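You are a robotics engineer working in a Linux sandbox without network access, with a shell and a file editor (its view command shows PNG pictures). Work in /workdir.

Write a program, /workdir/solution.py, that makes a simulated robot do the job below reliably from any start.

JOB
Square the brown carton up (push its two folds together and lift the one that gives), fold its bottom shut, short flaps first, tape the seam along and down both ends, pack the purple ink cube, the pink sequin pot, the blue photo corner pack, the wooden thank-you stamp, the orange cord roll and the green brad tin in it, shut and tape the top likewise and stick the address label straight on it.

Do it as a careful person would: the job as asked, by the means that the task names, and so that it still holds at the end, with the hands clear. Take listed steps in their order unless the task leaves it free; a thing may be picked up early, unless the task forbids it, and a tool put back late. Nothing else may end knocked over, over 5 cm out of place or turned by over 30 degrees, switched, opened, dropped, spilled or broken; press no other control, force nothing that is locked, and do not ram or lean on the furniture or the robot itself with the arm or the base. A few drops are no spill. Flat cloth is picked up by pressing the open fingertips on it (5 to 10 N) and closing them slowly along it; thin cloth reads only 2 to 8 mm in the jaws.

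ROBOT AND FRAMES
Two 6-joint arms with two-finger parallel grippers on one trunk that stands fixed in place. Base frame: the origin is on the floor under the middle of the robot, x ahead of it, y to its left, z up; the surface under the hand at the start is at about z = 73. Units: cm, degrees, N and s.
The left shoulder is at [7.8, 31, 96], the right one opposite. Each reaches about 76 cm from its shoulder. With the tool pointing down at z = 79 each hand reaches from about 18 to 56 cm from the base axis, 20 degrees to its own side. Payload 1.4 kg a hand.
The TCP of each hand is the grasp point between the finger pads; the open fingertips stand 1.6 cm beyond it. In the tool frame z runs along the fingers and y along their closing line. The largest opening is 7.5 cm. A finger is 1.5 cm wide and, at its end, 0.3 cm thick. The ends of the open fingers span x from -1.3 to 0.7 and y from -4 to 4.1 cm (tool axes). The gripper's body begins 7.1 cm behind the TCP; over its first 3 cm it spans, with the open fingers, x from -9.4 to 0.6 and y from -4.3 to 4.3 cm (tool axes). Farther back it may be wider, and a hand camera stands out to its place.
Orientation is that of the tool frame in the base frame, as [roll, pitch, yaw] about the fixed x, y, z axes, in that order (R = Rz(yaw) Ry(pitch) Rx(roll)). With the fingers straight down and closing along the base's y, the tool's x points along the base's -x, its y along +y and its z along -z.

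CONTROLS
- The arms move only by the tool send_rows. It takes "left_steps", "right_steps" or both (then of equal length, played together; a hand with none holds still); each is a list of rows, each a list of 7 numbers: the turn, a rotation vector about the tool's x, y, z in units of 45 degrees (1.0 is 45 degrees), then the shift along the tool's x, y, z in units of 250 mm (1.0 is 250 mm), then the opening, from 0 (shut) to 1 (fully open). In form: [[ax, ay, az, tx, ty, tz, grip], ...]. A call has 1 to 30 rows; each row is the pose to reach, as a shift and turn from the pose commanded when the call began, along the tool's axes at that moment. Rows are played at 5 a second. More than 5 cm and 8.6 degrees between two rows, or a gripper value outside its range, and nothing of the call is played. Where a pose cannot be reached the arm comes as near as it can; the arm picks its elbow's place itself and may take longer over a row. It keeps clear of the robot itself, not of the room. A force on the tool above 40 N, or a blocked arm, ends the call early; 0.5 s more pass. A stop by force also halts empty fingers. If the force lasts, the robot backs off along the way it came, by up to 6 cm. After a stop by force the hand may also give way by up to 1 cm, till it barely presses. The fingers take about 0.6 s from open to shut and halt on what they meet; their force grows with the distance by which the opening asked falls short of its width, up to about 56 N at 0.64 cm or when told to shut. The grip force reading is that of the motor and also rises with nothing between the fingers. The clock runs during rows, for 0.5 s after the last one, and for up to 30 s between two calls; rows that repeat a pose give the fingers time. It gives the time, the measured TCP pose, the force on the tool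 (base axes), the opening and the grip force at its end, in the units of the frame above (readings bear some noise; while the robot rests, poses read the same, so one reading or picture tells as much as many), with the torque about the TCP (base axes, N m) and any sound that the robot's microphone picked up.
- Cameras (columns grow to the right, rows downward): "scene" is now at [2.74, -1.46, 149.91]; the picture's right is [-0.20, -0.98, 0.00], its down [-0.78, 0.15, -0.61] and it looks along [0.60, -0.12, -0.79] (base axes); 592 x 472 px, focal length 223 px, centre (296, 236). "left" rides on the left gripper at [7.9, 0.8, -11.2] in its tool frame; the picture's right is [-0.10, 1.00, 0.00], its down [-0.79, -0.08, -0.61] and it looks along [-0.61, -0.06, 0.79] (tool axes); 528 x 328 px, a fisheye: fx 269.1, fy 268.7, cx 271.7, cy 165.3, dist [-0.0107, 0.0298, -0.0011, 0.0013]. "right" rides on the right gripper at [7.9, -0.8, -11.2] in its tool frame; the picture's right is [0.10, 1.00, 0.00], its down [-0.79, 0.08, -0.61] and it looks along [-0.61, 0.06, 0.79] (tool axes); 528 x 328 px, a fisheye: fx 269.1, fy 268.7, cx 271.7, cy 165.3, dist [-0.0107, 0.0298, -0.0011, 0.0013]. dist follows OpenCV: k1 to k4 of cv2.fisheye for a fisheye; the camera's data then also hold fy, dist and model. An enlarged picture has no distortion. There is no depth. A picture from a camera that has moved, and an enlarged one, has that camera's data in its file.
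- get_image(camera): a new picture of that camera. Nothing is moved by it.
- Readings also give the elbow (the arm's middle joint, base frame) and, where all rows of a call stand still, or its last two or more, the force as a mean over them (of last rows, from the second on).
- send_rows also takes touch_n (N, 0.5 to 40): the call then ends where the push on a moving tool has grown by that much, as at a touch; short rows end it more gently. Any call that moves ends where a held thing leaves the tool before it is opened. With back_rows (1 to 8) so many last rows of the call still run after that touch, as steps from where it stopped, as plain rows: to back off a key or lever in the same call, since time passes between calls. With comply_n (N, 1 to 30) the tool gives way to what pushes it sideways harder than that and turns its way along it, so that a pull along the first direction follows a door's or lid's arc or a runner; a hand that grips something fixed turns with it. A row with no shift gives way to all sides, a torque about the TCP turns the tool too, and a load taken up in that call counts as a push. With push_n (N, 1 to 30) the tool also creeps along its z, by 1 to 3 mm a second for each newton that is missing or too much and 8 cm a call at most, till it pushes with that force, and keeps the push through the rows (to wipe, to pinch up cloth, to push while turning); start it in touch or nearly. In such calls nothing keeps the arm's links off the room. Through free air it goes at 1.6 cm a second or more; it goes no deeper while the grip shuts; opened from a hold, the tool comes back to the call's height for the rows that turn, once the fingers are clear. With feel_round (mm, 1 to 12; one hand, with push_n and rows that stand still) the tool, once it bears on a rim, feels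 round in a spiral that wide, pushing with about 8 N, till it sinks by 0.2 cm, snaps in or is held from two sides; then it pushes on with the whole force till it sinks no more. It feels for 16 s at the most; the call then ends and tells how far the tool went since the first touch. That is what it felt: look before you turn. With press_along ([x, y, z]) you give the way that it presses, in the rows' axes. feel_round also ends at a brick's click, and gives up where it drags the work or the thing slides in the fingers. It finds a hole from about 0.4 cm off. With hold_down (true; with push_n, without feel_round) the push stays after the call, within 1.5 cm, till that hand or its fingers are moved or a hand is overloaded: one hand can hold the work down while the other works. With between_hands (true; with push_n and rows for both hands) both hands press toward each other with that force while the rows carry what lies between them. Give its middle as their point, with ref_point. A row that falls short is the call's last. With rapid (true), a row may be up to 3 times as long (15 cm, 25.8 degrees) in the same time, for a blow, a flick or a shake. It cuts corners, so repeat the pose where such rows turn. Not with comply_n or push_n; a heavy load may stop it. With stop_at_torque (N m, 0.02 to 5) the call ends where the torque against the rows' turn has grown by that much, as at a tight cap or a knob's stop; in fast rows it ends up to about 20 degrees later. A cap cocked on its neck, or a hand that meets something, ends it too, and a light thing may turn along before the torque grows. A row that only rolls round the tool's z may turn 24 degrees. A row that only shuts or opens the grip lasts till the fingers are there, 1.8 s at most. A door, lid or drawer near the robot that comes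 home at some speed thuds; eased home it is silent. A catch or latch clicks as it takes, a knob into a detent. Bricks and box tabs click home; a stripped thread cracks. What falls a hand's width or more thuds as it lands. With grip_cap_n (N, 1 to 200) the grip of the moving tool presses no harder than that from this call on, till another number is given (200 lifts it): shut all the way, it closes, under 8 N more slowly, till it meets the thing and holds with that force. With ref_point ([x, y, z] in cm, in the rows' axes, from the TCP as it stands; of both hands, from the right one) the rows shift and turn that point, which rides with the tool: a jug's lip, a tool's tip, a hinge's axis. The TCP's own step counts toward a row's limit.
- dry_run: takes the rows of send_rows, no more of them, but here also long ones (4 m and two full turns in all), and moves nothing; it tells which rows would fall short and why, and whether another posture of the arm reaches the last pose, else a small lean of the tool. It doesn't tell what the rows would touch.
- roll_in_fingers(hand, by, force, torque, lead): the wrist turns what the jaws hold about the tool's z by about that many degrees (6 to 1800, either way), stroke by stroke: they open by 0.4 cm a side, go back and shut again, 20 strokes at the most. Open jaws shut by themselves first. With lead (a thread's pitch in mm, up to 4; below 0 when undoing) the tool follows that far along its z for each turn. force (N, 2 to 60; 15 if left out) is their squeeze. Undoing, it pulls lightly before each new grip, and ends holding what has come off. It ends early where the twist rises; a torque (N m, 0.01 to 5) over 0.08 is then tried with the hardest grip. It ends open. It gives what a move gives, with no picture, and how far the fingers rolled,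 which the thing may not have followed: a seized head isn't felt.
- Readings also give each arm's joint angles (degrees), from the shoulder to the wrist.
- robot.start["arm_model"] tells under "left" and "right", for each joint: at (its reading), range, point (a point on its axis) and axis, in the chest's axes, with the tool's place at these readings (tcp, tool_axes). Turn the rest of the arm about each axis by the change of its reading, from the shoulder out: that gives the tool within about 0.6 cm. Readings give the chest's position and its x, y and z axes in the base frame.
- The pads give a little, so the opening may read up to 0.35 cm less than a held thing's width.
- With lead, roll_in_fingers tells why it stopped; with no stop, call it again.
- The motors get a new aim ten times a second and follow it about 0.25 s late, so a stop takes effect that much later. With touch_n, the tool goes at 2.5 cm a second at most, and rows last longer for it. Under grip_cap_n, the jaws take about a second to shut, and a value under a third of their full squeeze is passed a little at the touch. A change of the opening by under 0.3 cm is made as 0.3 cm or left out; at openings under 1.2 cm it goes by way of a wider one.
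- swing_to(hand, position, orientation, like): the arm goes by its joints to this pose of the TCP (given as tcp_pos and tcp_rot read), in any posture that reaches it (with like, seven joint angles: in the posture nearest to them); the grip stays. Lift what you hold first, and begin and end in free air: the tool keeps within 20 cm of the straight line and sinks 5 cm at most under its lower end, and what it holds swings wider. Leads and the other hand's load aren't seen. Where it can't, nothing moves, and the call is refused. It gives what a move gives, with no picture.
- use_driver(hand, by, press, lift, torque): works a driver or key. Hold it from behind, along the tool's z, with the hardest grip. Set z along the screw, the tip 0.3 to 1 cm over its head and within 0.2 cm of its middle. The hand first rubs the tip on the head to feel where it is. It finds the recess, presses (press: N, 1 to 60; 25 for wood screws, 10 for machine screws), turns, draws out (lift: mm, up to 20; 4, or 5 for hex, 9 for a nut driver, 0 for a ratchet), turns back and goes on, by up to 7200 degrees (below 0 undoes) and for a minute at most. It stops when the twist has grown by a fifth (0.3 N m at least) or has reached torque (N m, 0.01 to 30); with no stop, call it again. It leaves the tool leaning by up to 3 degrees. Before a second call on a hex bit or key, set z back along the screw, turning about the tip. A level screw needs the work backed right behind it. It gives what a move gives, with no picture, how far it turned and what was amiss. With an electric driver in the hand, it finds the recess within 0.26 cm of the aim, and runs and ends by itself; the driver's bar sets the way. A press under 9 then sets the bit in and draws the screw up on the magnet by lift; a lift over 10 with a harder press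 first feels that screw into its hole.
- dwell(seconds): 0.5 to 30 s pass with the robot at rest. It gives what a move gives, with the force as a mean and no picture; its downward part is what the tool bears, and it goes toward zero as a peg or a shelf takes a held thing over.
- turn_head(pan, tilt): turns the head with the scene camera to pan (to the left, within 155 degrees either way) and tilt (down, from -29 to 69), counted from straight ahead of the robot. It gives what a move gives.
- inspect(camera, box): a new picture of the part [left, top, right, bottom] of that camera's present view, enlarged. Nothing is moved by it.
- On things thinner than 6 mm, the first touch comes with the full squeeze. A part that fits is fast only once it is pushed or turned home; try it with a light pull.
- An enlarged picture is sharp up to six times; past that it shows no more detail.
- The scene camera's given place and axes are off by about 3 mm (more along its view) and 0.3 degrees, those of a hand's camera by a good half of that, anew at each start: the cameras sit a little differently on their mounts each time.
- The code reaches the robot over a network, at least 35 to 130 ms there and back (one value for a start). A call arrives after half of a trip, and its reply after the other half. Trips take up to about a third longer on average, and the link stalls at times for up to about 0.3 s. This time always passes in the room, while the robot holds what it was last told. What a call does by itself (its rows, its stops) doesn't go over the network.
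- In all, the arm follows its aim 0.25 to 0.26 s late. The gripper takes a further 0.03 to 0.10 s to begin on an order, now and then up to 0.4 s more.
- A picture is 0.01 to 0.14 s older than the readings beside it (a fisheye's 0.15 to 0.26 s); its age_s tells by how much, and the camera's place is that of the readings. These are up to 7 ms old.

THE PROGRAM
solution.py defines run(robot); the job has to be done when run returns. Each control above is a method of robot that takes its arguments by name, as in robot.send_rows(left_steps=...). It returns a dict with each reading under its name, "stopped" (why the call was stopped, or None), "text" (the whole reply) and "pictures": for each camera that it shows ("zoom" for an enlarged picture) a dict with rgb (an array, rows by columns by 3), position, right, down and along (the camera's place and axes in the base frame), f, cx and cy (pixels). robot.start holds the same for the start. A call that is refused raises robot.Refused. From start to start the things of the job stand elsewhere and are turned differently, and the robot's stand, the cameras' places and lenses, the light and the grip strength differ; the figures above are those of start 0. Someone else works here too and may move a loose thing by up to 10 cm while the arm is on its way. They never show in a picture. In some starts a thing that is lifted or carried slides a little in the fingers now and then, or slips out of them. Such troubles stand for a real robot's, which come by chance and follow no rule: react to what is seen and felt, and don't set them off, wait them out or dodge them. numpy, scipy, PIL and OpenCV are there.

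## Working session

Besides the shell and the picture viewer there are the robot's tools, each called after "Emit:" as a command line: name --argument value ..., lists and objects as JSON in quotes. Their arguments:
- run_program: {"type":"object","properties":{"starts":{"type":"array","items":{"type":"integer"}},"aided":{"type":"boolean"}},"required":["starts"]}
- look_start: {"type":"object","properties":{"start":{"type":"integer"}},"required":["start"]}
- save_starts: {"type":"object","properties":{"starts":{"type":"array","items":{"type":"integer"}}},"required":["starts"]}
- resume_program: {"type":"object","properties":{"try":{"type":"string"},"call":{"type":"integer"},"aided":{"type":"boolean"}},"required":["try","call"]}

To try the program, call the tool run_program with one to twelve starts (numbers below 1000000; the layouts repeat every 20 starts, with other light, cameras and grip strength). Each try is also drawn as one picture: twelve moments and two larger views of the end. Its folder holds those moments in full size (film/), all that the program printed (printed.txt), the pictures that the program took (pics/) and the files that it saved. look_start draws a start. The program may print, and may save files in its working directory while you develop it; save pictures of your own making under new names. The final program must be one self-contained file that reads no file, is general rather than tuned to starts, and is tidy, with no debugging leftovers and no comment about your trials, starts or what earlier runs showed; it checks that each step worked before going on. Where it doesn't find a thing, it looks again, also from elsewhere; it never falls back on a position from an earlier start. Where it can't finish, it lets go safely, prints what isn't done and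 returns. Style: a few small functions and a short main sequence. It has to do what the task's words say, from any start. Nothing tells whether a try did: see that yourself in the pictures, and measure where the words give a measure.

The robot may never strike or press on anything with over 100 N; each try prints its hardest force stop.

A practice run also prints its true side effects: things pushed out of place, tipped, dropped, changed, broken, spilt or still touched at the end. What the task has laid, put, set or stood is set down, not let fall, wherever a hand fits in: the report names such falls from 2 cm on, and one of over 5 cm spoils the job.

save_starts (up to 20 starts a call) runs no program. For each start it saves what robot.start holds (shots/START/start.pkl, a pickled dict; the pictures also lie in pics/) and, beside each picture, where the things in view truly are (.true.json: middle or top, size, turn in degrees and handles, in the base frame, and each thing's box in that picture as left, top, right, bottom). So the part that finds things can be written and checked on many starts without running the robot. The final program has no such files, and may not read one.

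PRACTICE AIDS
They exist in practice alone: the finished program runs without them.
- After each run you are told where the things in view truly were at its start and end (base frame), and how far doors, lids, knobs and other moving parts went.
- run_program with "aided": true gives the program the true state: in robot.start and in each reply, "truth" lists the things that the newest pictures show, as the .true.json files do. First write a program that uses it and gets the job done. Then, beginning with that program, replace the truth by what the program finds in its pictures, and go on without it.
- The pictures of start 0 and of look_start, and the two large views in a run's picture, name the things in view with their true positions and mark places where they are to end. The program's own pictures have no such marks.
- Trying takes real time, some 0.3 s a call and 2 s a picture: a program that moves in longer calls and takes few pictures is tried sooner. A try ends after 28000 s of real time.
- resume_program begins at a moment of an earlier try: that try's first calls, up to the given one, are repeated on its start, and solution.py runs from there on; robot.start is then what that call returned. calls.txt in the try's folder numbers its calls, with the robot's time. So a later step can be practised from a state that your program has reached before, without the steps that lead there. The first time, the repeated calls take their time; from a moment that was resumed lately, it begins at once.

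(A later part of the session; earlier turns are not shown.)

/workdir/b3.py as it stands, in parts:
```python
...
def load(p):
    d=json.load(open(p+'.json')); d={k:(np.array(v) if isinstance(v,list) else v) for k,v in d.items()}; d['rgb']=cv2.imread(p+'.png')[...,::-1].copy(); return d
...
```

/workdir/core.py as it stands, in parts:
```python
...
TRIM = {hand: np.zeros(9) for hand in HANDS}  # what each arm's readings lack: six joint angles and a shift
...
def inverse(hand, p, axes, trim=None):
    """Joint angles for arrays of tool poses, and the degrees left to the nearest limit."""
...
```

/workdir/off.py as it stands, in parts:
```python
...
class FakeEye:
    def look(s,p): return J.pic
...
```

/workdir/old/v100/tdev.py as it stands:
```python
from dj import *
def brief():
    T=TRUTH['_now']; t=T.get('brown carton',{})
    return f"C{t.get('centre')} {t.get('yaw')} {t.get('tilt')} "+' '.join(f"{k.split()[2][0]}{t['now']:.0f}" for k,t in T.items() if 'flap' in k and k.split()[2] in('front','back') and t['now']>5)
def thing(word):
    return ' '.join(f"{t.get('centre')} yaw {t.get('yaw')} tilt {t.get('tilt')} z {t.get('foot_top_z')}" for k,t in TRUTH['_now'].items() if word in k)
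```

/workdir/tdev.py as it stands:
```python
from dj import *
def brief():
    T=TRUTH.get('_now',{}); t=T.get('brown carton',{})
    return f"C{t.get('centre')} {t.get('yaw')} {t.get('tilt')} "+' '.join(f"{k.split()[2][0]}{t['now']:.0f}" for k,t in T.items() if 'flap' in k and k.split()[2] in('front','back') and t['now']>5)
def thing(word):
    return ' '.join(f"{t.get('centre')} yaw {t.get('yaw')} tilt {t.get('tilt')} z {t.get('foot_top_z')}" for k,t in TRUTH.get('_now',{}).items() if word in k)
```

```bash
cd /workdir; sed -n 85,160p runs/101_start0/log.txt | cut -c1-200; sed -n 86,135p runs/101_start16/log.txt | cut -c1-200
```

```text
[210] carton (2, 180) [ 47.9 -18. ] 38.0 skew -3.0 fit [90. 89.] moved [-0.1  0.5  1. ] err [0.5 0.1 1. ]
[210] ==== fold_and_tape wall 1098 cpu 18
[210] easiest right (0, 8) margin 8.0 gap 16.9
[215] -10 [-0.7 -0.2  1.1] [ 0.8 -0.8  0.7] [0.  0.  0.2] [ 0.  -0.1  0.2] C[41.3, -22.7, 85.6] -53.0 90 
[216] -4 [-0.2  0.9 -0.4] [-2.   1.5 -0.7] [-0.  -0.1 -0.2] [ 0.1 -0.1 -0. ] C[41.3, -22.7, 85.6] -53.0 90 
[217] 1 [ 0.9 -2.4  0.7] [-1.6  0.6 -0.6] [-0.  -0.  -0.2] [ 0.1 -0.   0.1] C[41.3, -22.7, 85.6] -53.0 90 
[218] 6 [ 0.9 -2.1  0.1] [-1.9 -0.2 -0.2] [ 0.2 -0.  -0. ] [-0.1 -0.   0. ] C[41.2, -22.8, 85.6] -53.0 90 
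[219] 11 [ 2.3 -2.1  0.5] [-3.   0.9  1.7] [ 0.3 -0.   0.1] [-0.3  0.   0.1] C[41.2, -22.8, 85.6] -53.0 90 
[220] 16 [ 2.9 -1.4 -0.1] [-4.   0.7  2.8] [ 0.4 -0.   0.3] [-0.4  0.   0.2] C[41.2, -22.8, 85.6] -53.0 90 f8 b8
[221] 21 [3.5 0.6 2.9] [-3.3 -0.1  8.2] [ 0.5 -0.   0.4] [-0.3  0.   0.2] C[41.2, -22.8, 85.6] -53.0 90 f14 b11
[222] 27 [4.  2.8 5.4] [-3.2  1.3  7.1] [ 0.4 -0.1  0.6] [ 0.1 -0.   0.1] C[41.0, -23.0, 85.6] -53.0 90 f27 b15
[223] 34 [3.9 2.8 5.6] [-7.4  0.9  2.8] [-0.  -0.4  0.6] [-0.5  0.1 -0.4] C[41.5, -23.6, 85.6] -51.0 90 f34 b24
[224] 41 [ 2.1 -1.2  4.7] [-5.3  1.1  2.9] [-0.3 -0.4  0.4] [-0.5  0.2 -0. ] C[41.9, -23.3, 85.6] -51.0 90 f35 b37
[225] 47 [ 3.5 -2.2  3.6] [-6.2  1.   2.9] [-0.1 -0.2  0.1] [-0.1 -0.   0. ] C[43.0, -23.1, 85.6] -47.0 90 f35 b47
[226] 53 [ 3.3 -0.9  4.2] [-6.5  1.7  3.3] [0.  0.  0.1] [-0.  -0.1  0.2] C[43.2, -22.9, 85.6] -45.0 90 f36 b53
[227] 60 [3.9 1.5 4.6] [-4.2 -1.8  5.9] [0.3 0.  0.4] [-0.6 -0.   0.1] C[43.3, -22.9, 85.6] -45.0 90 f38 b57
[228] 68 [ 6.6  6.4 12.1] [-8.2 -0.4  5.9] [ 0.7 -0.2  1.1] [-1.1  0.1  0.1] C[43.3, -22.9, 85.6] -45.0 90 f41 b57
[229] 76 [6.3 1.2 8.6] [-10.8   0.2   7.5] [ 0.4 -0.6  0.9] [-1.2  0.1  0.1] C[43.1, -23.0, 85.6] -45.0 90 f57 b66
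[230] 83 [6.  0.2 7.3] [-8.1  0.2  7.4] [-0.2 -0.3 -0.1] [-0.6  0.2 -0.1] C[43.3, -22.9, 85.6] -45.0 90 f76 b84
[231] 88 [ 5.  -1.   6.5] [-8.5  2.   7.3] [-0.2 -0.1 -0.1] [-0.2  0.2 -0. ] C[43.5, -22.7, 85.6] -44.0 90 f82 b90
[232] 90 [ 3.8 -1.   6.8] [-9.   2.   8.1] [-0.2 -0.1  0.1] [0.2 0.2 0. ] C[43.8, -22.4, 85.6] -44.0 90 f84 b90
[232] ==== hold wall 1176 cpu 18
[233] easiest left (5.5, 0, 54) margin 69.0 gap 2.1
[233] TIGHT way left 0.1 23
[240] press 0 [0. 0. 0.] [ 0.3 -0.1  0.3] [-0.4 -0.6  2.9] C[45.5, -21.6, 85.6] -44.0 90 f88 b47
[241] press 7.0 [-1.5  1.7 -2.9] [ 0.3 -0.  -0.1] [ 0.2 -0.4  9.3] C[45.5, -21.7, 85.6] -44.0 90 f90 b47
[242] press 14.0 [-3.2  3.7 -5.4] [ 0.2  0.1 -0.6] [-0.5  0.8 15.8] C[45.5, -21.7, 85.6] -44.0 90 f90 b47
[243] press 18.3 [-4.3  4.9 -6.9] [ 0.1  0.2 -1.1] [-0.6  0.5 21. ] C[45.5, -21.6, 85.6] -44.0 90 f90 b47
[246]  C[44.9, -22.3, 85.6] yaw-44 tilt90 lbf=90 fbf=90 bbf=43 rbf=90 w 89.4
[246] carton (2, 360) [ 50.5 -16.5] 46.4 skew -2.8 fit [63.] moved [2.6 1.6 8.4] err [0.3 0.3 0.4]
[246] ==== gun wall 1256 cpu 18
[251] gun 2.2 [0.  1.6 2.5] [44.7, -64.1, 75.9] yaw 25.0 tilt 0 z [73.0, 78.8] [ 44.9 -63.9  73. ] 25.5
[253] ==== tape wall 1298 cpu 19
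[253] SETBACK the right hand does not reach there
[264]  C[44.7, -22.1, 85.6] yaw-44 tilt90 w 90.0
[264] carton (2, 360) [ 50.5 -16.5] 46.5 skew -1.3 fit [75. 69.] moved [-0.1  0.   0.1] err [0.4 0.1 0.5]
[264] ==== fold_and_tape wall 1370 cpu 20
[264] easiest right (0, 12) margin 8.0 gap 17.0
[270] -10 [0.2 0.5 1. ] [ 1.4 -1.6  0.6] [-0.   0.   0.1] [-0. -0. -0.] C[44.7, -22.1, 85.6] -44.0 90 b42 f53
[271] -4 [-0.3  1.9  0. ] [-1.7  1.5 -0.7] [-0.  -0.1 -0.2] [ 0.1 -0.   0.2] C[44.7, -22.1, 85.6] -44.0 90 b42 f53
[272] 1 [ 0.2 -4.   0.1] [-1.7  1.5 -1.3] [-0.   0.  -0.3] [-0.   0.1  0. ] C[44.7, -22.1, 85.6] -44.0 90 b42 f53
[273] 6 [ 0.4 -0.3 -0.4] [-2.   1.7 -0.5] [-0.1 -0.  -0.1] [-0. -0.  0.] C[44.7, -22.1, 85.6] -44.0 90 b42 f53
[274] 11 [ 0.3 -1.1 -1.1] [-1.5  1.1 -0.6] [ 0. -0.  0.] [0. 0. 0.] C[44.7, -22.1, 85.6] -44.0 90 f53 b42
[275] 16 [ 0.3  1.1 -0.5] [-1.7  1.5 -0.6] [-0.  0.  0.] [ 0. -0. -0.] C[44.7, -22.1, 85.6] -44.0 90 f53 b42
[276] 21 [ 0.3 -1.   0. ] [-2.4  1.1 -0.9] [ 0.  -0.   0.2] [ 0.  0. -0.] C[44.7, -22.1, 85.6] -44.0 90 f53 b42
[277] 27 [ 0.8 -0.6  1.1] [-2.1  1.8 -0.6] [ 0.  -0.   0.2] [-0.1  0.1  0. ] C[44.7, -22.1, 85.6] -44.0 90 f53 b42
[278] 34 [ 0.4 -0.2  0.5] [-3.1  1.7 -1.6] [-0. -0.  0.] [-0.1 -0.1  0. ] C[44.7, -22.1, 85.6] -44.0 90 f53 b42
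[279] 41 [ 0.9 -1.6 -0.2] [-1.4  1.4 -2.4] [ 0.  -0.   0.1] [-0.  0.  0.] C[44.7, -22.1, 85.6] -44.0 90 f53 b42
[280] 47 [0.7 1.1 1.4] [-1.5  0.8 -1.3] [ 0.  -0.   0.1] [0. 0. 0.] C[44.7, -22.1, 85.6] -44.0 90 f53 b44
[281] 53 [ 0.8 -0.1  1.5] [-2.1  0.2  0.7] [ 0.1 -0.1  0.2] [0.  0.1 0.2] C[44.7, -22.2, 85.6] -44.0 90 f54 b49
[282] 60 [-0.7 -0.5  2. ] [0.2 0.8 2.4] [ 0.2 -0.2  0.3] [0.1 0.  0.2] C[44.7, -22.2, 85.6] -44.0 90 f61 b55
[283] 68 [1.5 4.  2.6] [-0.3  0.5  2. ] [ 0.  -0.2  0.4] [0.1 0.  0.1] C[44.6, -22.2, 85.6] -44.0 90 f70 b64
[284] 76 [-0.1  0.3  4.8] [ 1.9 -0.4  4.6] [-0.  -0.2  0.4] [ 0.1 -0.1 -0. ] C[44.6, -22.2, 85.6] -44.0 90 f79 b73
[285] 83 [-0.   1.3  5.3] [0.8 0.3 4.8] [-0.1 -0.2  0.2] [ 0.1 -0.   0.1] C[44.6, -22.2, 85.6] -44.0 90 f84 b81
[286] 88 [-0.9  2.5  6.6] [ 1.1 -0.2  5.7] [-0.  -0.2  0.4] [ 0.1 -0.1  0.1] C[44.6, -22.2, 85.6] -44.0 90 f90 b84
[287] 90 [-0.5  2.4  7.2] [ 0.6 -0.9 11.3] [-0.  -0.3  0.3] [ 0.1 -0.   0.1] C[44.6, -22.2, 85.6] -44.0 90 f90 b89
[287] ==== hold wall 1443 cpu 20
[288] easiest left (5.5, 0, 58) margin 77.0 gap 2.0
[288] TIGHT way left 0.1 23
[295] press 0 [ 0. -0.  0.] [ 0.1 -0.1  0.6] [0.7 1.5 3.5] C[44.6, -22.2, 85.6] -44.0 90 f90 b86
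[296] press 7.0 [-1.6  1.7 -3.1] [-0.2  0.  -0.2] [ 0.8 -0.8 10.6] C[44.6, -22.2, 85.6] -44.0 90 f90 b90
[297] press 14.0 [-3.4  3.6 -5.9] [-0.4  0.3 -0.8] [ 0.5 -1.8 16.9] C[44.6, -22.2, 85.6] -44.0 90 f90 b90
[298] press 17.6 [-4.4  4.7 -7.2] [-0.5  0.3 -1.1] [ 0.   0.4 21.3] C[44.6, -22.2, 85.6] -44.0 90 f90 b90
[301]  C[44.6, -22.2, 85.6] yaw-44 tilt90 lbf=92 fbf=90 bbf=90 rbf=92 w 89.7
[301] carton (2, 360) [ 50.2 -16.4] 46.4 skew -1.4 fit [65.] moved [-0.2  0.1 -0.2] err [0.3 0.3 0.4]
[301] ==== gun wall 1512 cpu 21
[306] gun 2.2 [-0.3 -0.4  2. ] [44.4, -63.9, 75.9] yaw 27.0 tilt 0 z [73.0, 78.8] [ 44.6 -63.7  73. ] 27.0
[308] ==== tape wall 1558 cpu 21
[308] SETBACK the right hand does not reach there
[319]  C[44.3, -21.9, 85.6] yaw-44 tilt90 fbf=53 w 90.0
[319] carton (2, 360) [ 49.9 -16.1] 46.6 skew -1.8 fit [76. 68.] moved [-0.3  0.3  0.2] err [0.3 0.3 0.6]
[319] ==== fold_and_tape wall 1632 cpu 22
[319] easiest right (0, 12) margin 8.0 gap 17.0
[325] -10 [0.5 0.1 0.5] [ 1.8 -1.7  1. ] [0.  0.1 0. ] [ 0.   0.  -0.1] C[44.3, -21.9, 85.6] -44.0 90 f53 b53
[326] -4 [ 0.7 -1.6  0.2] [-2.2  1.5 -0.9] [-0.1 -0.1 -0.1] [ 0.1 -0.   0.2] C[44.3, -21.9, 85.6] -44.0 90 f53 b53
[327] 1 [ 0.2 -1.9  1.6] [-2.   1.7 -0.8] [ 0.1 -0.1 -0.1] [-0.   0.1 -0. ] C[44.3, -21.9, 85.6] -44.0 90 f53 b53
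[206] ==== fold_and_tape wall 1077 cpu 17
[206] easiest right (0, 0) margin 7.0 gap 17.2
[211] -10 [ 0.1 -0.2  1.6] [1.1 0.6 0.1] [-0.   0.1  0.1] [0.  0.  0.1] C[35.6, -21.7, 85.6] -53.0 90 
[212] -4 [ 0.1  1.2 -0.2] [-1.3  0.4 -0.9] [-0.  -0.1 -0.1] [ 0.1 -0.  -0. ] C[35.6, -21.7, 85.6] -53.0 90 
[213] 1 [ 0.8 -2.4 -0.7] [-1.8  1.1 -0.9] [-0.  -0.1 -0.1] [-0.1 -0.  -0.1] C[35.6, -21.8, 85.6] -52.0 90 
[214] 6 [ 0.2 -2.2  1.1] [-2.3 -0.2  0.4] [ 0.3 -0.  -0. ] [-0.2  0.1  0.1] C[35.6, -21.8, 85.6] -52.0 90 
[215] 11 [ 2.1 -1.4  1.5] [-4.4  0.1  2.1] [ 0.4 -0.   0.1] [-0.5  0.1  0.2] C[35.6, -21.9, 85.6] -52.0 90 f5
[216] 16 [ 3.3 -2.9  1.4] [-4.5  0.3  5.3] [ 0.3 -0.   0.2] [-0.5  0.1  0.2] C[35.6, -21.9, 85.6] -52.0 90 f10 b8
[217] 21 [3.2 1.6 2.1] [-3.8  1.1 10.9] [ 0.3 -0.   0.3] [-0.4  0.   0.2] C[35.5, -21.9, 85.6] -52.0 90 f17 b12
[218] 27 [3.3 3.2 6.9] [-3.2  1.   8. ] [ 0.4 -0.1  0.5] [ 0.1 -0.  -0.1] C[35.3, -22.1, 85.6] -52.0 90 f31 b16
[219] 34 [3.3 2.5 5.7] [-2.3 -0.5  5. ] [ 0.1 -0.3  0.5] [ 0.1 -0.1 -0.1] C[35.5, -22.3, 85.6] -52.0 90 f40 b24
[220] 41 [1.8 2.6 7.7] [-5.1  1.   2.6] [-0.3 -0.3  0.3] [-0.2  0.  -0.1] C[35.8, -22.1, 85.6] -52.0 90 f42 b37
[221] 47 [2.3 0.1 5. ] [-6.  -0.1  2.5] [-0.2 -0.3  0.2] [-0.4  0.1 -0. ] C[36.0, -21.9, 85.6] -52.0 90 f43 b44
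[222] 53 [ 2.7 -0.3  4.9] [-5.3  0.7  3.1] [-0.1 -0.2  0.2] [-0.5  0.1  0.1] C[36.4, -21.8, 85.6] -51.0 90 f44 b52
[223] 60 [ 3.7 -0.9  5.1] [-7.7  0.7  4.7] [ 0.2 -0.1  0.2] [-0.6  0.   0.2] C[36.7, -21.6, 85.6] -50.0 90 f46 b59
[224] 68 [4.4 0.9 8. ] [-6.9 -0.2  7. ] [ 0.3 -0.2  0.3] [-0.6  0.1  0.3] C[36.8, -21.6, 85.6] -50.0 90 f55 b66
[225] 76 [2.6 0.7 6.1] [-7.5  0.8  6. ] [-0.1 -0.1 -0. ] [-0.4  0.1  0.1] C[36.8, -21.6, 85.6] -50.0 90 f70 b79
[226] 83 [2.5 0.4 6.2] [-6.2  0.1  7.4] [-0.1 -0.  -0. ] [-0.2  0.1  0.1] C[36.9, -21.5, 85.6] -50.0 90 f78 b85
[227] 88 [0.9 0.5 5.9] [-4.   0.5  7.1] [-0.1 -0.   0.1] [ 0.4 -0.  -0.1] C[36.9, -21.5, 85.6] -50.0 90 f89 b89
[228] 90 [1.4 2.7 5.9] [-0.2 -0.5 13. ] [-0.2 -0.1  0.1] [ 0.7 -0.1 -0.1] C[36.9, -21.5, 85.6] -50.0 90 f90 b90
[228] ==== hold wall 1149 cpu 18
[229] easiest left (5.5, 0, 50) margin 67.0 gap 1.5
[229] TIGHT way left -0.2 23
[236] press 0 [-0.  0.  0.] [-0.  -0.3  0.4] [ 0.7 -0.7  3.1] C[36.9, -21.5, 85.6] -50.0 90 f90 b88
[237] press 7.0 [-1.3  1.8 -2.5] [-0.3 -0.2 -0.1] [ 0.5 -0.2 10.3] C[36.9, -21.5, 85.6] -50.0 90 f90 b90
[238] press 14.0 [-2.8  3.7 -4.6] [-0.6 -0.3 -0.6] [-1.5 -0.1 18.5] C[37.1, -21.4, 85.6] -50.0 90 f90 b71
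[239] press 16.4 [-3.3  4.4 -5.3] [-0.7 -0.3 -0.8] [-0.1 -0.7 20.6] C[37.1, -21.4, 85.6] -50.0 90 f90 b70
[243]  C[37.1, -21.4, 85.6] yaw-50 tilt90 lbf=90 fbf=90 bbf=68 rbf=90 w 87.5
[243] carton (2, 360) [ 41.5 -18.5] 50.1 skew -9.9 fit [46.] moved [-0.7 -0.9 11.8] err [-1.4 -2.  10.1]
[243] ==== gun wall 1225 cpu 18
[248] gun 2.2 [ 0.4 -2.9  4. ] [27.7, -63.6, 75.9] yaw 27.0 tilt 0 z [73.0, 78.8] [ 27.9 -64.   73. ] 28.5
[250] ==== tape wall 1266 cpu 18
[253] -15 2 err [-0.  -0.1  0.3] true [ -2.1 -14.1   2.5] F [-1.  1.  0.] C[37.0, -21.4, 85.6] -50.0 90 f9
[254] pose [-1.3 -0.3  0.3  2.9  0.3  0.8] 79.8
[254] roller seen [ -1.  -14.    2.8] true [ -2.1 -14.1   2.5]
[255] -15 -4.8 err [ 0.  -0.   0.1] true [ -1.4 -15.4  -5. ] F [-0. -3.  1.] C[37.0, -21.4, 85.6] -50.0 90 f9
[256] -14 -4.8 err [-0.   0.1 -0.2] true [ -1.2 -14.5  -5.5] F [ 2. -3. -1.] C[37.0, -21.4, 85.6] -50.0 90 f9
[257] -12.6 -4.8 err [-0.   0.4  0.1] true [ -1.3 -12.9  -5.2] F [ 0. -3.  1.] C[37.0, -21.4, 85.6] -50.0 90 f9
[258] -12.6 -4.8 err [-0.   0.7  0.1] true [ -1.3 -12.8  -5.2] F [ 0. -6.  1.] C[37.0, -21.4, 85.6] -50.0 90 f9
[259] -12.6 -4.8 err [ 0.1  0.2 -0.1] true [ -1.1 -12.9  -5.4] F [ 1. -9.  1.] C[37.0, -21.4, 85.6] -50.0 90 f9
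[260] -12.6 -4.0 err [ 0.   0.2 -0.3] true [ -1.2 -12.8  -4.8] F [-1. -7. -2.] C[37.0, -21.4, 85.6] -50.0 90 f9
[261] -12.6 -3.2 err [ 0.   0.2 -0.1] true [ -1.2 -12.8  -3.8] F [-1. -6. -2.] C[37.0, -21.4, 85.6] -50.0 90 f9
[262] -12.6 -2.4 err [ 0.   0.2 -0.1] true [ -1.2 -12.8  -3. ] F [ 0. -7. -2.] C[37.0, -21.4, 85.6] -50.0 90 f9
[263] -12.6 -1.6 err [ 0.   0.2 -0.1] true [ -1.4 -12.7  -2.2] F [-0. -7. -2.] C[37.0, -21.4, 85.6] -50.0 90 f9
[264] -12.6 -0.8 err [-0.   0.2  0.1] true [ -1.2 -12.8  -1.3] F [ 1. -6. -1.] C[37.0, -21.4, 85.6] -50.0 90 f9
[265] -15 -0.8 err [ 0.  -0.1  0.4] true [ -1.1 -14.9  -0.9] F [-1.  3. -1.] C[37.0, -21.4, 85.6] -50.0 90 f9
[265] SETBACK the tape does not take on the carton's end
[277]  C[36.7, -21.6, 85.6] yaw-50 tilt90 fbf=53 rbf=89 w 90.0
[277] carton (2, 360) [ 43.1 -17.2] 40.4 skew -1.9 fit [73. 67.] moved [0.8 0.3 2.1] err [ 0.5 -0.5  0.4]
[277] ==== fold_and_tape wall 1431 cpu 20
```

```bash
cd /workdir; cat > /tmp/a1.py <<'E'
import sys; sys.path.insert(0,'/workdir')
from tdev import *
import os
for run,calls in (('101_start1',(94,95,265,266,267,268)),('101_start5',(300,301,302)),('101_start16',(250,251,252))):
    A=pickle.load(open(f'/workdir/runs/{run}/aims.pkl','rb'))
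    for c in calls:
        aim,grip,blob,trim=A[c]; TRIM.update(trim)
        p,R=aim['right']; print(run,c,p,inverse('right',p,R)[0].round(),grip)
    for f in sorted(glob.glob(f'/workdir/runs/{run}/look*.pkl'),key=lambda f:int(re.findall(r'look(\d+)',f)[0])):
        T=pickle.load(open(f,'rb'))['truth']; g=T.get('teal tape gun')
        if g: print('  ',os.path.basename(f),g['centre'],g['yaw'],g['tilt'])
E
cd /tmp && python3 a1.py; cd /workdir; cat see.py | sed -n 1,151p
```

```text
from cam import *


# ---------------------------------------------------------------- finding things

HUB, ROLLER, ROLLER_RADIUS = vec(3.7, .85, 5.3), vec(14.1, -5, 2.85), 1.25


def shades(picture):
    """Images of log brightness, warmth (red over blue) and greenness."""
    red, green, blue = np.log(cv2.GaussianBlur(picture["rgb"].astype(np.float32), (0, 0), .8) + 4).transpose(2, 0, 1)
    return green, red - blue, green - (red + blue) / 2


def sample(image, pixels):
    return ndimage.map_coordinates(image, np.moveaxis(pixels[..., ::-1], -1, 0), order=1, mode="nearest")


def search(score, guess, spread, first=4000, rounds=12):
    """The parameters near guess with the best score(parameters, coarseness), and that score."""
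    random = np.random.default_rng(0)
    tried = guess + random.uniform(-1, 1, (first, len(guess))) * spread
    for coarseness in np.geomspace(1, .15, rounds):
        scores = score(tried, coarseness)
        best = tried[np.argsort(-scores)[:20]]
        width = np.minimum(best.std(0), np.asarray(spread) * .2) + np.asarray(spread) * .01 * coarseness
        others = best[random.integers(0, 20, 300) * random.integers(0, 2, 300)]
        others = others + random.normal(size=others.shape) * width * random.random((300, 1)) * 2
        tried = np.concatenate([best, guess + np.clip(others - guess, -1.3 * np.array(spread), 1.3 * np.array(spread))])
    return best[0], score(best[:1], .5)[0]


def contrast(picture, image, points, outward):
    """How clearly the image is higher inside an outline than outside, on average over the outline's points."""
    inner, outer = (sample(image, project(picture, points + s * outward)) for s in (-1, 1))
    return np.tanh(inner - outer).mean(-1)


def ring(first=0, last=345, count=24):
    return rot(Z, np.linspace(first, last, count)) @ X


def find_rectangle(picture, image, z, half, guess, spread, sides=(0, 1, 2, 3), band=1.6, first=12000):
    """(x, y, yaw) of a level rectangle that is higher in the image than its surroundings by 1, and how well it fits."""
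    outward = np.repeat(vec(-X, Y, X, -Y)[list(sides)], 12, 0)
    outline = (outward + np.cross(Z, outward) * np.tile(np.linspace(-.9, .9, 12), len(sides))[:, None]) * (*half, 0)

    def score(poses, coarseness):
        places, turns = np.column_stack([poses[:, :2], np.full(len(poses), z)])[:, None], rot(Z, -poses[:, 2])
        return contrast(picture, image, places + outline @ turns, band * coarseness * outward @ turns)

    return search(score, guess, spread, first)


def blobs(mask, least):
    """The pixels (column, row) of each connected part of the mask, the largest first."""
    labels, count = ndimage.label(ndimage.binary_opening(mask))
    sizes = np.bincount(labels.ravel(), minlength=2)[1:]
    return [np.argwhere(labels == i + 1)[:, ::-1].astype(float) for i in np.argsort(-sizes) if sizes[i] >= least]


def find_gun(picture):
    """Origin and axes of the tape gun on the table, from its teal hub within the roll and its teal handle, or None."""
    _, warmth, greenness = shades(picture)
    teal = (warmth < -.55) & (greenness > .12)
    handle = np.array(list(itertools.product(range(-15, -3), (-2.8, -1.7, -.6), (1.4, 2.9, 4.4)))) - HUB
    turns = rot(Z, np.arange(-180, 180, .5))
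    for part in blobs(teal, 100):
        centre, width, _ = cv2.minAreaRect(np.float32(at_height(picture, part, TABLE + 5.4)[:, :2]))
        hub = vec(*centre, TABLE + HUB[2])
        if 5 < min(width) <= max(width) < 9 and np.median(sample(warmth, project(picture, hub + 4.6 * ring()))) > .5:
            fits = ndimage.gaussian_filter1d(sample(teal * 1., project(picture, hub + handle @ turns.transpose(0, 2, 1))).mean(1), 4)
            if fits.max() > .2:
                return hub - turns[fits.argmax()] @ HUB, turns[fits.argmax()]
    return None


def fit_pose(picture, outlines, origin, axes, spread):
    """Origin and axes, near these, at which a thing's outlines (image, points, outward) fit best, and how well."""
    def moved(changes):
        return origin + changes[..., :3], Rotation.from_rotvec(changes[..., 3:], degrees=True).as_matrix() @ axes

    def score(changes, coarseness):
        origins, turned = moved(changes)
        turned = turned.transpose(0, 2, 1)
        fits = [contrast(picture, image, origins[:, None] + points @ turned, outward @ turned * coarseness)
                for image, points, outward in outlines]
        return np.mean(fits, 0) - ((changes / spread) ** 2).sum(1) * .009

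    change, fit = search(score, np.zeros(6), spread, 12000, 24)
    note("pose", change, fit * 100)
    return *moved(change), fit


def find_held_gun(picture, origin, axes):
    """Origin and axes of the gun in the hand, which are near these, from the outlines of its hub, tape and roller."""
    light, warmth, _ = shades(picture)
    rim = unit(np.cross((origin + axes @ ROLLER - picture["position"]) @ axes, Z))
    rim, span = rim * np.sign(rim[0]), np.linspace(vec(10.5, -.65, 2.85), vec(13, -5.55, 2.85), 10)
    outlines = [(warmth / .6, HUB + 3.85 * ring(), -ring())] * 2
    outlines += [(-light / .5, ROLLER + 2.45 * Z + 1.2 * ring(), ring()),
                 (warmth / .5, span + 2.42 * Z, Z[None]), (warmth / .5, span - 2.42 * Z, -Z[None]),
                 (warmth / .5, ROLLER + 1.27 * rim + np.linspace(-2, 2, 10)[:, None] * Z, rim[None])]
    origin, axes, fit = fit_pose(picture, outlines, origin, axes, (2.5, 2.5, 2.5, 5.5, 5.5, 5.5))
    if fit < .45:
        raise Failed("the tape gun is not seen in the hand")
    return origin, axes


def find_label(picture, guess, spread):
    """Middle and axes of the label on its feeder; x runs along the label, away from its free end."""
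    (x, y, yaw), fit = find_rectangle(picture, shades(picture)[0] / .6, TABLE + 7.5, (5.7, 3.8), guess, spread, band=.9)
    if fit < .55:
        raise Failed("the label is not in view")
    return vec(x, y, TABLE + 7.5), rot(Z, yaw)


class Room:
    """The table and the things round the carton."""

    def __init__(self, picture):
        light, warmth, _ = shades(picture)
        grid = np.stack(np.meshgrid(np.arange(15, 60, .25), np.arange(-70, 30), [TABLE], indexing="ij"), -1)[:, :, 0]
        profile = np.median(sample(light, project(picture, grid)), 1)
        self.edge = 16.3 + np.argmax(profile[4:] - profile[:-4]) / 4
        self.warmth = np.percentile(sample(warmth, project(picture, grid[grid[:, 0, 0] > self.edge])), 40)
        self.gun = find_gun(picture)
        if not self.gun:
            raise Failed("the tape gun is not in view")
        self.label = find_label(picture, vec(self.edge + 28, 12, 0), (14, 18, 35))
        (x, y, yaw), _ = find_rectangle(picture, -light / .6, TABLE + .8, (7.9, 11.6), vec(self.edge + 13, 16, 0), (12, 18, 90), first=24000)
        self.tray = block((x, y, TABLE), (7.9, 11.6, 1), rot(Z, yaw))
        coolness = np.maximum(self.warmth + .03 - warmth, 0) / .12
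        (x, y, yaw), _ = find_rectangle(picture, coolness, TABLE, (2, 21), vec(self.edge + 42, -18, 0), (12, 22, 30), (0, 0, 0, 1, 3), 1.2)
        leaning = rot(Z, yaw) @ rot(Y, 30)
        self.card = block(vec(x, y, TABLE) + leaning @ vec(-.1, 0, 13.8), (2, 22, 16), leaning)
        self.packed, self.gun_there = False, True

    def blocks(self):
        """What the arms have to keep clear of, but for the carton."""
        (label, along), (tray, half, across, _) = self.label, self.tray
        things = [block((self.edge + 50, 0, TABLE - 10), (51, 100, 10)), *BODY,
                  block((80, 66, 100), (50, 20, 50)), self.card,
                  block(label + along @ vec(2.6, 0, -3.8), (5.9, 6, 3.8), along), block(label, (5.7, 3.8, .1), along),
                  self.tray, block(tray, (6.1, 10, 1 if self.packed else 3.4), across)]
        if self.gun_there:
            origin, axes = self.gun
            things += [block(origin + axes @ vec(3.7, .85, 2.7), (5, 2.1, 2.8), axes @ rot(Z, a)) for a in (0, 45, 90, 135)]
            things += [block(origin + axes @ vec(-8.9, -1.7, 2.9), (6.5, 1.2, 1.7), axes),
                       block(origin + axes @ vec(12, -2.5, 2.8), (4.5, 1.5, 2.8), axes @ rot(Z, -55))]
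        return thingsTraceback (most recent call last):
  File "/tmp/a1.py", line 5, in <module>
    A=pickle.load(open(f'/workdir/runs/{run}/aims.pkl','rb'))
      ^^^^^^
NameError: name 'pickle' is not defined. Did you forget to import 'pickle'?
```

View /workdir/runs/101_start1/film.png

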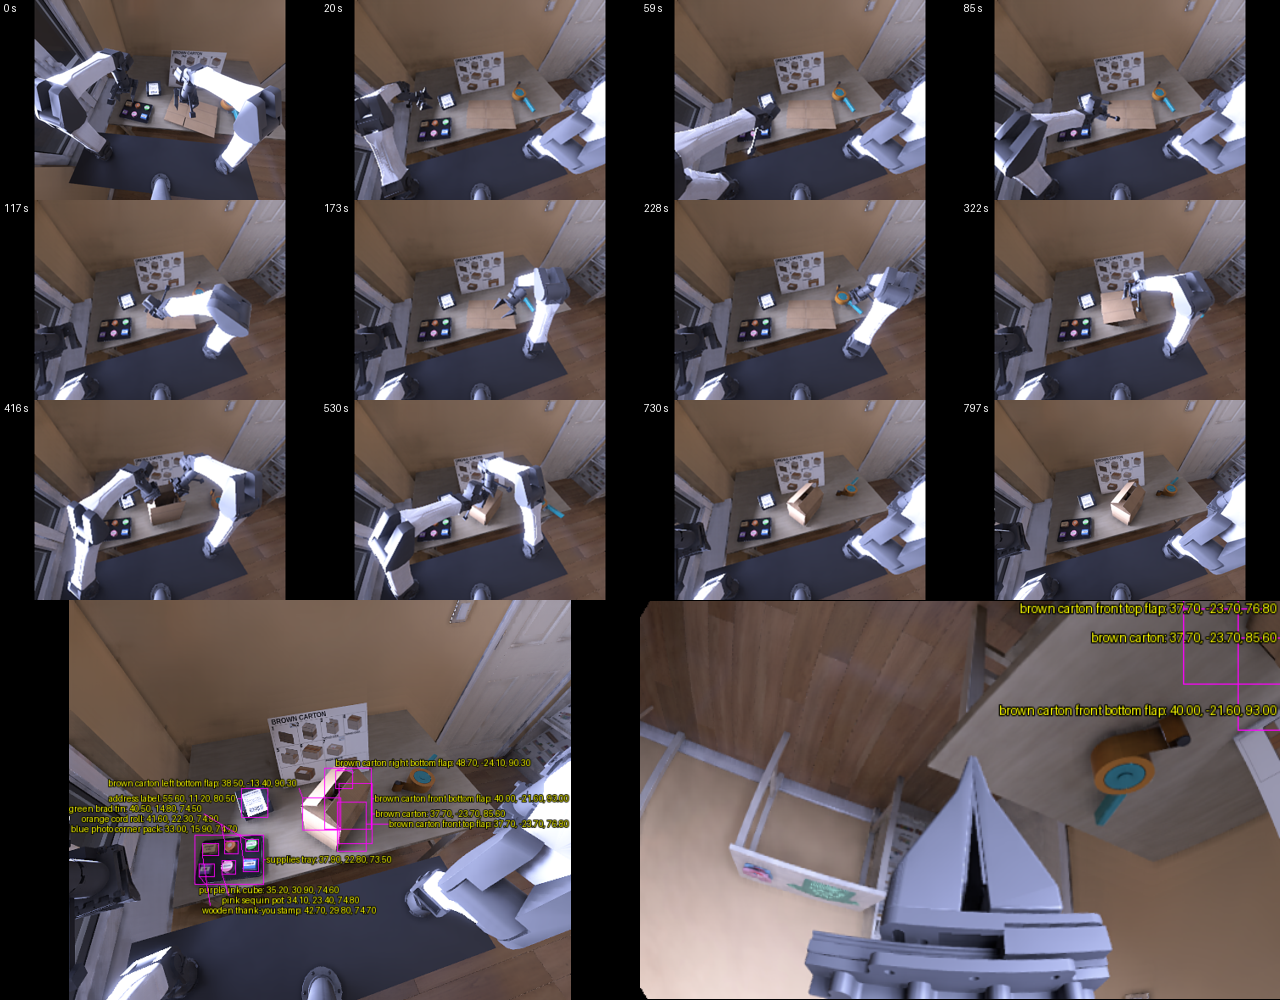

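```bash
cd /workdir; sed -i 's/^import os/import os,pickle,glob,re/' /tmp/a1.py; cd /tmp && python3 a1.py
```

```text
101_start1 94 [ 40.84784716 -52.69845248  83.75813525] [-34.  33.  94.  38.  78. -32.] {'left': 1, 'right': 0}
101_start1 95 [ 38.47625898 -57.0503596   83.56529976] [-40.  36.  90.  42.  76. -44.] {'left': 1, 'right': 0}
101_start1 265 [ 30.02184613 -68.10651214  83.7       ] [-69.  48.  74.  60.  70.  86.] {'left': 0.35, 'right': 0}
101_start1 266 [ 45.51268728 -63.49454907  97.72732643] [-49.  37.  63.  49.  69.  36.] {'left': 0.35, 'right': 0}
101_start1 267 [ 45.51268728 -63.49454907  97.72732643] [-49.  37.  63.  49.  69.  36.] {'left': 0.35, 'right': 0}
101_start1 268 [ 60.29127328 -40.79686677 112.48054705] [-25.  32.  59.  26.  31. -11.] {'left': 0.35, 'right': 0}
   look6.pkl [46.5, -50.6, 75.9] 3.0 0
   look114.pkl [34.4, -63.7, 75.9] 25.0 0
   look171.pkl [34.4, -63.7, 75.9] 25.0 0
   look182.pkl [34.4, -63.7, 75.9] 25.0 0
   look214.pkl [34.4, -63.7, 75.9] 25.0 0
   look222.pkl [34.4, -63.7, 75.9] 25.0 0
101_start5 300 [ 31.09710199 -68.19652339  84.13468583] [-67.  50.  71.  63.  73.  83.] {'left': 0.35, 'right': 0}
101_start5 301 [ 44.33525606 -64.38988008  95.3951199 ] [-50.  40.  62.  53.  72.  40.] {'left': 0.35, 'right': 0}
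101_start5 302 [ 44.33525606 -64.38988008  95.3951199 ] [-50.  40.  62.  53.  72.  40.] {'left': 0.35, 'right': 0}
   look6.pkl [47.4, -53.7, 75.9] 14.0 0
   look105.pkl [34.7, -64.4, 75.9] 25.0 0
   look163.pkl [34.7, -64.4, 75.9] 25.0 0
   look174.pkl [34.7, -64.4, 75.9] 25.0 0
   look206.pkl [34.7, -64.4, 75.9] 25.0 0
   look214.pkl [34.7, -64.4, 75.9] 25.0 0
   look253.pkl [34.7, -64.4, 75.9] 25.0 0
101_start16 250 [ 24.16017664 -67.919853    83.61648041] [-79.  43.  83.  56.  73.  73.] {'left': 0.35, 'right': 0}
101_start16 251 [ 55.44851981 -46.44032476 110.23074511] [-30.  19.  73.  32.  51.  -6.] {'left': 0.35, 'right': 0}
101_start16 252 [ 55.86996278 -34.52005536 112.09214011] [-21.  17.  78.  28.  32. -17.] {'left': 0.35, 'right': 0}
   look6.pkl [35.7, -42.8, 75.9] 4.0 0
   look103.pkl [27.5, -63.3, 75.9] 24.0 0
   look155.pkl [27.5, -63.3, 75.9] 24.0 0
   look166.pkl [27.5, -63.3, 75.9] 24.0 0
   look198.pkl [27.5, -63.3, 75.9] 24.0 0
   look206.pkl [27.5, -63.3, 75.9] 24.0 0
   look277.pkl [27.5, -63.5, 75.9] 28.0 0
   look391.pkl [27.6, -63.8, 75.9] 32.0 0
   look413.pkl [27.6, -63.8, 75.9] 32.0 0
   look435.pkl [27.6, -63.8, 75.9] 32.0 0
   look437.pkl [27.6, -63.8, 75.9] 32.0 0
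   look452.pkl [27.6, -63.8, 75.9] 32.0 0
   look463.pkl [27.6, -63.8, 75.9] 32.0 0
   look469.pkl [27.6, -63.8, 75.9] 32.0 0
   look475.pkl [27.6, -63.8, 75.9] 32.0 0
   look482.pkl [27.6, -63.8, 75.9] 32.0 0
   look488.pkl [27.6, -63.8, 75.9] 32.0 0
   look494.pkl [27.6, -63.8, 75.9] 32.0 0
   look500.pkl [27.6, -63.8, 75.9] 32.0 0
   look512.pkl [27.6, -63.8, 75.9] 32.0 0
   look518.pkl [27.6, -63.8, 75.9] 32.0 0
   look524.pkl [27.6, -63.8, 75.9] 32.0 0
   look530.pkl [27.6, -63.8, 75.9] 32.0 0
   look536.pkl [27.6, -63.8, 75.9] 32.0 0
   look543.pkl [27.6, -63.8, 75.9] 32.0 0
   look549.pkl [27.6, -63.8, 75.9] 32.0 0
   look555.pkl [27.6, -63.8, 75.9] 32.0 0
```

```bash
cd /workdir; grep -l "held thing left" runs/*/log.txt runs/*/printed.txt 2>/dev/null | while read f; do echo "$f: $(grep -n 'held thing left\|thud' $f | cut -c1-70 | tr '\n' '|')"; done; ls runs | tail -30; for d in runs/097_* runs/099_* runs/100_*; do echo $d $(grep -c "\] gun 2" $d/log.txt); done
```

```text
runs/100_start9/log.txt: 62:[171] STOPPED stopped in row 3 (left hand): the held thing left the|
runs/101_start1/log.txt: 11:[95] STOPPED stopped in row 4 (right hand): the held thing left the|123:[266] SOUND heard: thud|124:[266] STOPPED stopped in row 16 (right hand): the held thing left |
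runs/101_start16/log.txt: 58:[159] STOPPED stopped in row 5 (left hand): the held thing left the|
runs/101_start5/log.txt: 154:[301] SOUND heard: thud|155:[301] STOPPED stopped in row 13 (right hand): the held thing left |
runs/044_start1/printed.txt: 3:[50] STOPPED stopped in row 5 (left hand): the held thing left the t|
runs/046_start1/printed.txt: 3:[50] STOPPED stopped in row 5 (left hand): the held thing left the t|
runs/054_start1/printed.txt: 2:[114] STOPPED stopped in row 5 (right hand): the held thing left the|
runs/076_start1/printed.txt: 27:[51] STOPPED stopped in row 5 (left hand): the held thing left the |
091_start1
092_start1
093_start1
094_start1
095_start1
096_start1
097_start0
097_start14
097_start17
097_start3
097_start4
097_start5
097_start6
097_start7
098_start1
098_start17
098_start3
098_start5
099_start17
099_start3
099_start4
099_start9
100_start1
100_start17
100_start5
100_start9
101_start0
101_start1
101_start16
101_start5
runs/097_start0 0
runs/097_start14 0
runs/097_start17 0
runs/097_start3 0
runs/097_start4 0
runs/097_start5 1
runs/097_start6 0
runs/097_start7 1
runs/099_start17 0
runs/099_start3 0
runs/099_start4 0
runs/099_start9 0
runs/100_start1 2
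runs/100_start17 1
runs/100_start5 1
runs/100_start9 4
```

```bash
cd /workdir; for d in runs/100_start{1,5,17,9} runs/101_start{5,0,16}; do echo "## $d"; grep -n "\] gun \|==== move_gun\|==== gun\|SETBACK" $d/log.txt | cut -c1-150 | head -12; done; sed -n 291,303p runs/101_start5/calls.txt; sed -n 86,104p runs/101_start1/calls.txt
```

```text
## runs/100_start1
7:[87] ==== move_gun wall 273 cpu 10
10:[93] gun 2.2 [ 0.9 -2.   3.9] [46.5, -50.4, 75.9] yaw 2.0 tilt 0 z [73.0, 78.8] [ 45.9 -50.9  73. ] 2.2
26:[116] SETBACK the carton is not in view
42:[124] SETBACK an arm does not get through
57:[132] SETBACK an arm does not get through
72:[140] SETBACK an arm does not get through
85:[147] SETBACK an arm does not get through
93:[157] gun 2.2 [-1.5  1.8  2.4] [34.4, -63.8, 75.9] yaw 24.0 tilt 0 z [73.0, 78.8] [ 33.7 -64.2  73. ] 23.3
## runs/100_start5
7:[90] ==== move_gun wall 302 cpu 10
10:[95] gun 2.2 [ 0.  -0.5  2.2] [47.4, -53.3, 75.9] yaw 12.0 tilt 0 z [73.0, 78.8] [ 47.4 -53.1  73. ] 12.6
## runs/100_start17
7:[91] ==== move_gun wall 302 cpu 10
10:[96] gun 2.2 [-0.4  0.6  2. ] [38.4, -60.2, 75.9] yaw -4.0 tilt 0 z [73.0, 78.8] [ 38.2 -60.4  73. ] -3.1
## runs/100_start9
6:[90] ==== move_gun wall 292 cpu 11
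9:[97] gun 2.2 [-2.6  2.1  0.5] [51.0, -56.2, 75.9] yaw -2.0 tilt 0 z [73.0, 78.8] [ 51.3 -57.   73. ] -1.3
119:[252] ==== gun wall 821 cpu 17
120:[256] gun 2.2 [0.  0.1 2.5] [40.1, -63.0, 75.9] yaw 22.0 tilt 0 z [73.0, 78.8] [ 40.4 -63.7  73. ] 21.7
136:[273] SETBACK the tape does not take on the carton's end
168:[319] ==== gun wall 1049 cpu 19
169:[323] gun 2.2 [ 0.2 -0.3  1.4] [40.0, -62.7, 75.9] yaw 21.0 tilt 0 z [73.0, 78.8] [ 40.4 -63.4  73. ] 20.2
363:[559] SETBACK the blue photo corner pack is not packed
420:[627] SETBACK the blue photo corner pack is not packed
424:[636] gun 2.2 [-0.9  0.6  1. ] [40.0, -62.7, 75.9] yaw 18.0 tilt 0 z [73.0, 78.8] [ 40.3 -63.3  73. ] 18.1
## runs/101_start5
7:[90] ==== move_gun wall 458 cpu 11
10:[95] gun 2.2 [-0.6 -1.   1.6] [47.4, -53.4, 75.9] yaw 12.0 tilt 0 z [73.0, 78.8] [ 47.4 -53.1  73. ] 12.5
117:[248] SETBACK the long flaps do not lie flat
151:[291] ==== gun wall 1426 cpu 20
152:[298] gun 2.2 [-0.4  2.4  0.1] [34.6, -64.2, 75.9] yaw 27.0 tilt 0 z [73.0, 78.8] [ 34.7 -63.9  73. ] 27.0
156:[305] SETBACK the tape gun was stopped or lost
186:[348] SETBACK the long flaps do not lie flat
219:[389] SETBACK the long flaps do not lie flat
## runs/101_start0
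7:[88] ==== move_gun wall 442 cpu 11
10:[93] gun 2.2 [ 1.6 -2.2  3.8] [55.9, -63.0, 75.9] yaw 2.0 tilt 0 z [73.0, 78.8] [ 55.9 -62.7  73. ] 3.5
115:[246] ==== gun wall 1256 cpu 18
116:[251] gun 2.2 [0.  1.6 2.5] [44.7, -64.1, 75.9] yaw 25.0 tilt 0 z [73.0, 78.8] [ 44.9 -63.9  73. ] 25.5
118:[253] SETBACK the right hand does not reach there
150:[301] ==== gun wall 1512 cpu 21
151:[306] gun 2.2 [-0.3 -0.4  2. ] [44.4, -63.9, 75.9] yaw 27.0 tilt 0 z [73.0, 78.8] [ 44.6 -63.7  73. ] 27.0
153:[308] SETBACK the right hand does not reach there
184:[354] SETBACK the long flaps do not lie flat
215:[394] SETBACK the long flaps do not lie flat
219:[406] gun 2.2 [ 2.3 -1.9  1.4] [44.2, -63.7, 75.9] yaw 28.0 tilt 0 z [73.0, 78.8] [ 44.3 -63.5  73. ] 29.0
## runs/101_start16
7:[89] ==== move_gun wall 450 cpu 11
11:[93] gun 2.2 [ 0.2 -0.2  6.1] [35.8, -42.5, 75.9] yaw 3.0 tilt 0 z [73.0, 78.8] [ 36.  -43.1  73. ] 4.5
115:[243] ==== gun wall 1225 cpu 18
116:[248] gun 2.2 [ 0.4 -2.9  4. ] [27.7, -63.6, 75.9] yaw 27.0 tilt 0 z [73.0, 78.8] [ 27.9 -64.   73. ] 28.5
132:[265] SETBACK the tape does not take on the carton's end
164:[313] ==== gun wall 1571 cpu 21
165:[317] gun 2.2 [-0.7 -0.5  2.7] [27.6, -63.6, 75.9] yaw 31.0 tilt 0 z [73.0, 78.8] [ 27.8 -64.1  73. ] 32.5
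340:[507] SETBACK the pink sequin pot is not packed
392:[562] SETBACK the pink sequin pot is not packed
396:[570] gun 2.2 [ 1.1 -0.8  2.7] [27.6, -63.9, 75.9] yaw 34.0 tilt 0 z [73.0, 78.8] [ 27.9 -64.4  73. ] 36.0
291 611.1 s inspect
292 611.6 s inspect
293 617.1 s send_rows
294 617.9 s send_rows
295 618.7 s send_rows
296 619.5 s send_rows
297 622.5 s send_rows
298 624.2 s send_rows
299 625.6 s send_rows
300 626.8 s send_rows
301 630.5 s send_rows
302 633.6 s send_rows
303 640.2 s send_rows
86 194.7 s send_rows
87 194.8 s inspect
88 200.3 s send_rows
89 201.0 s send_rows
90 201.8 s send_rows
91 204.7 s send_rows
92 206.3 s send_rows
93 207.7 s send_rows
94 208.8 s send_rows
95 210.3 s send_rows
96 216.1 s send_rows
97 221.5 s send_rows
98 221.6 s inspect
99 221.6 s inspect
100 227.2 s send_rows
101 227.9 s send_rows
102 228.7 s send_rows
103 231.7 s send_rows
104 233.2 s send_rows
```

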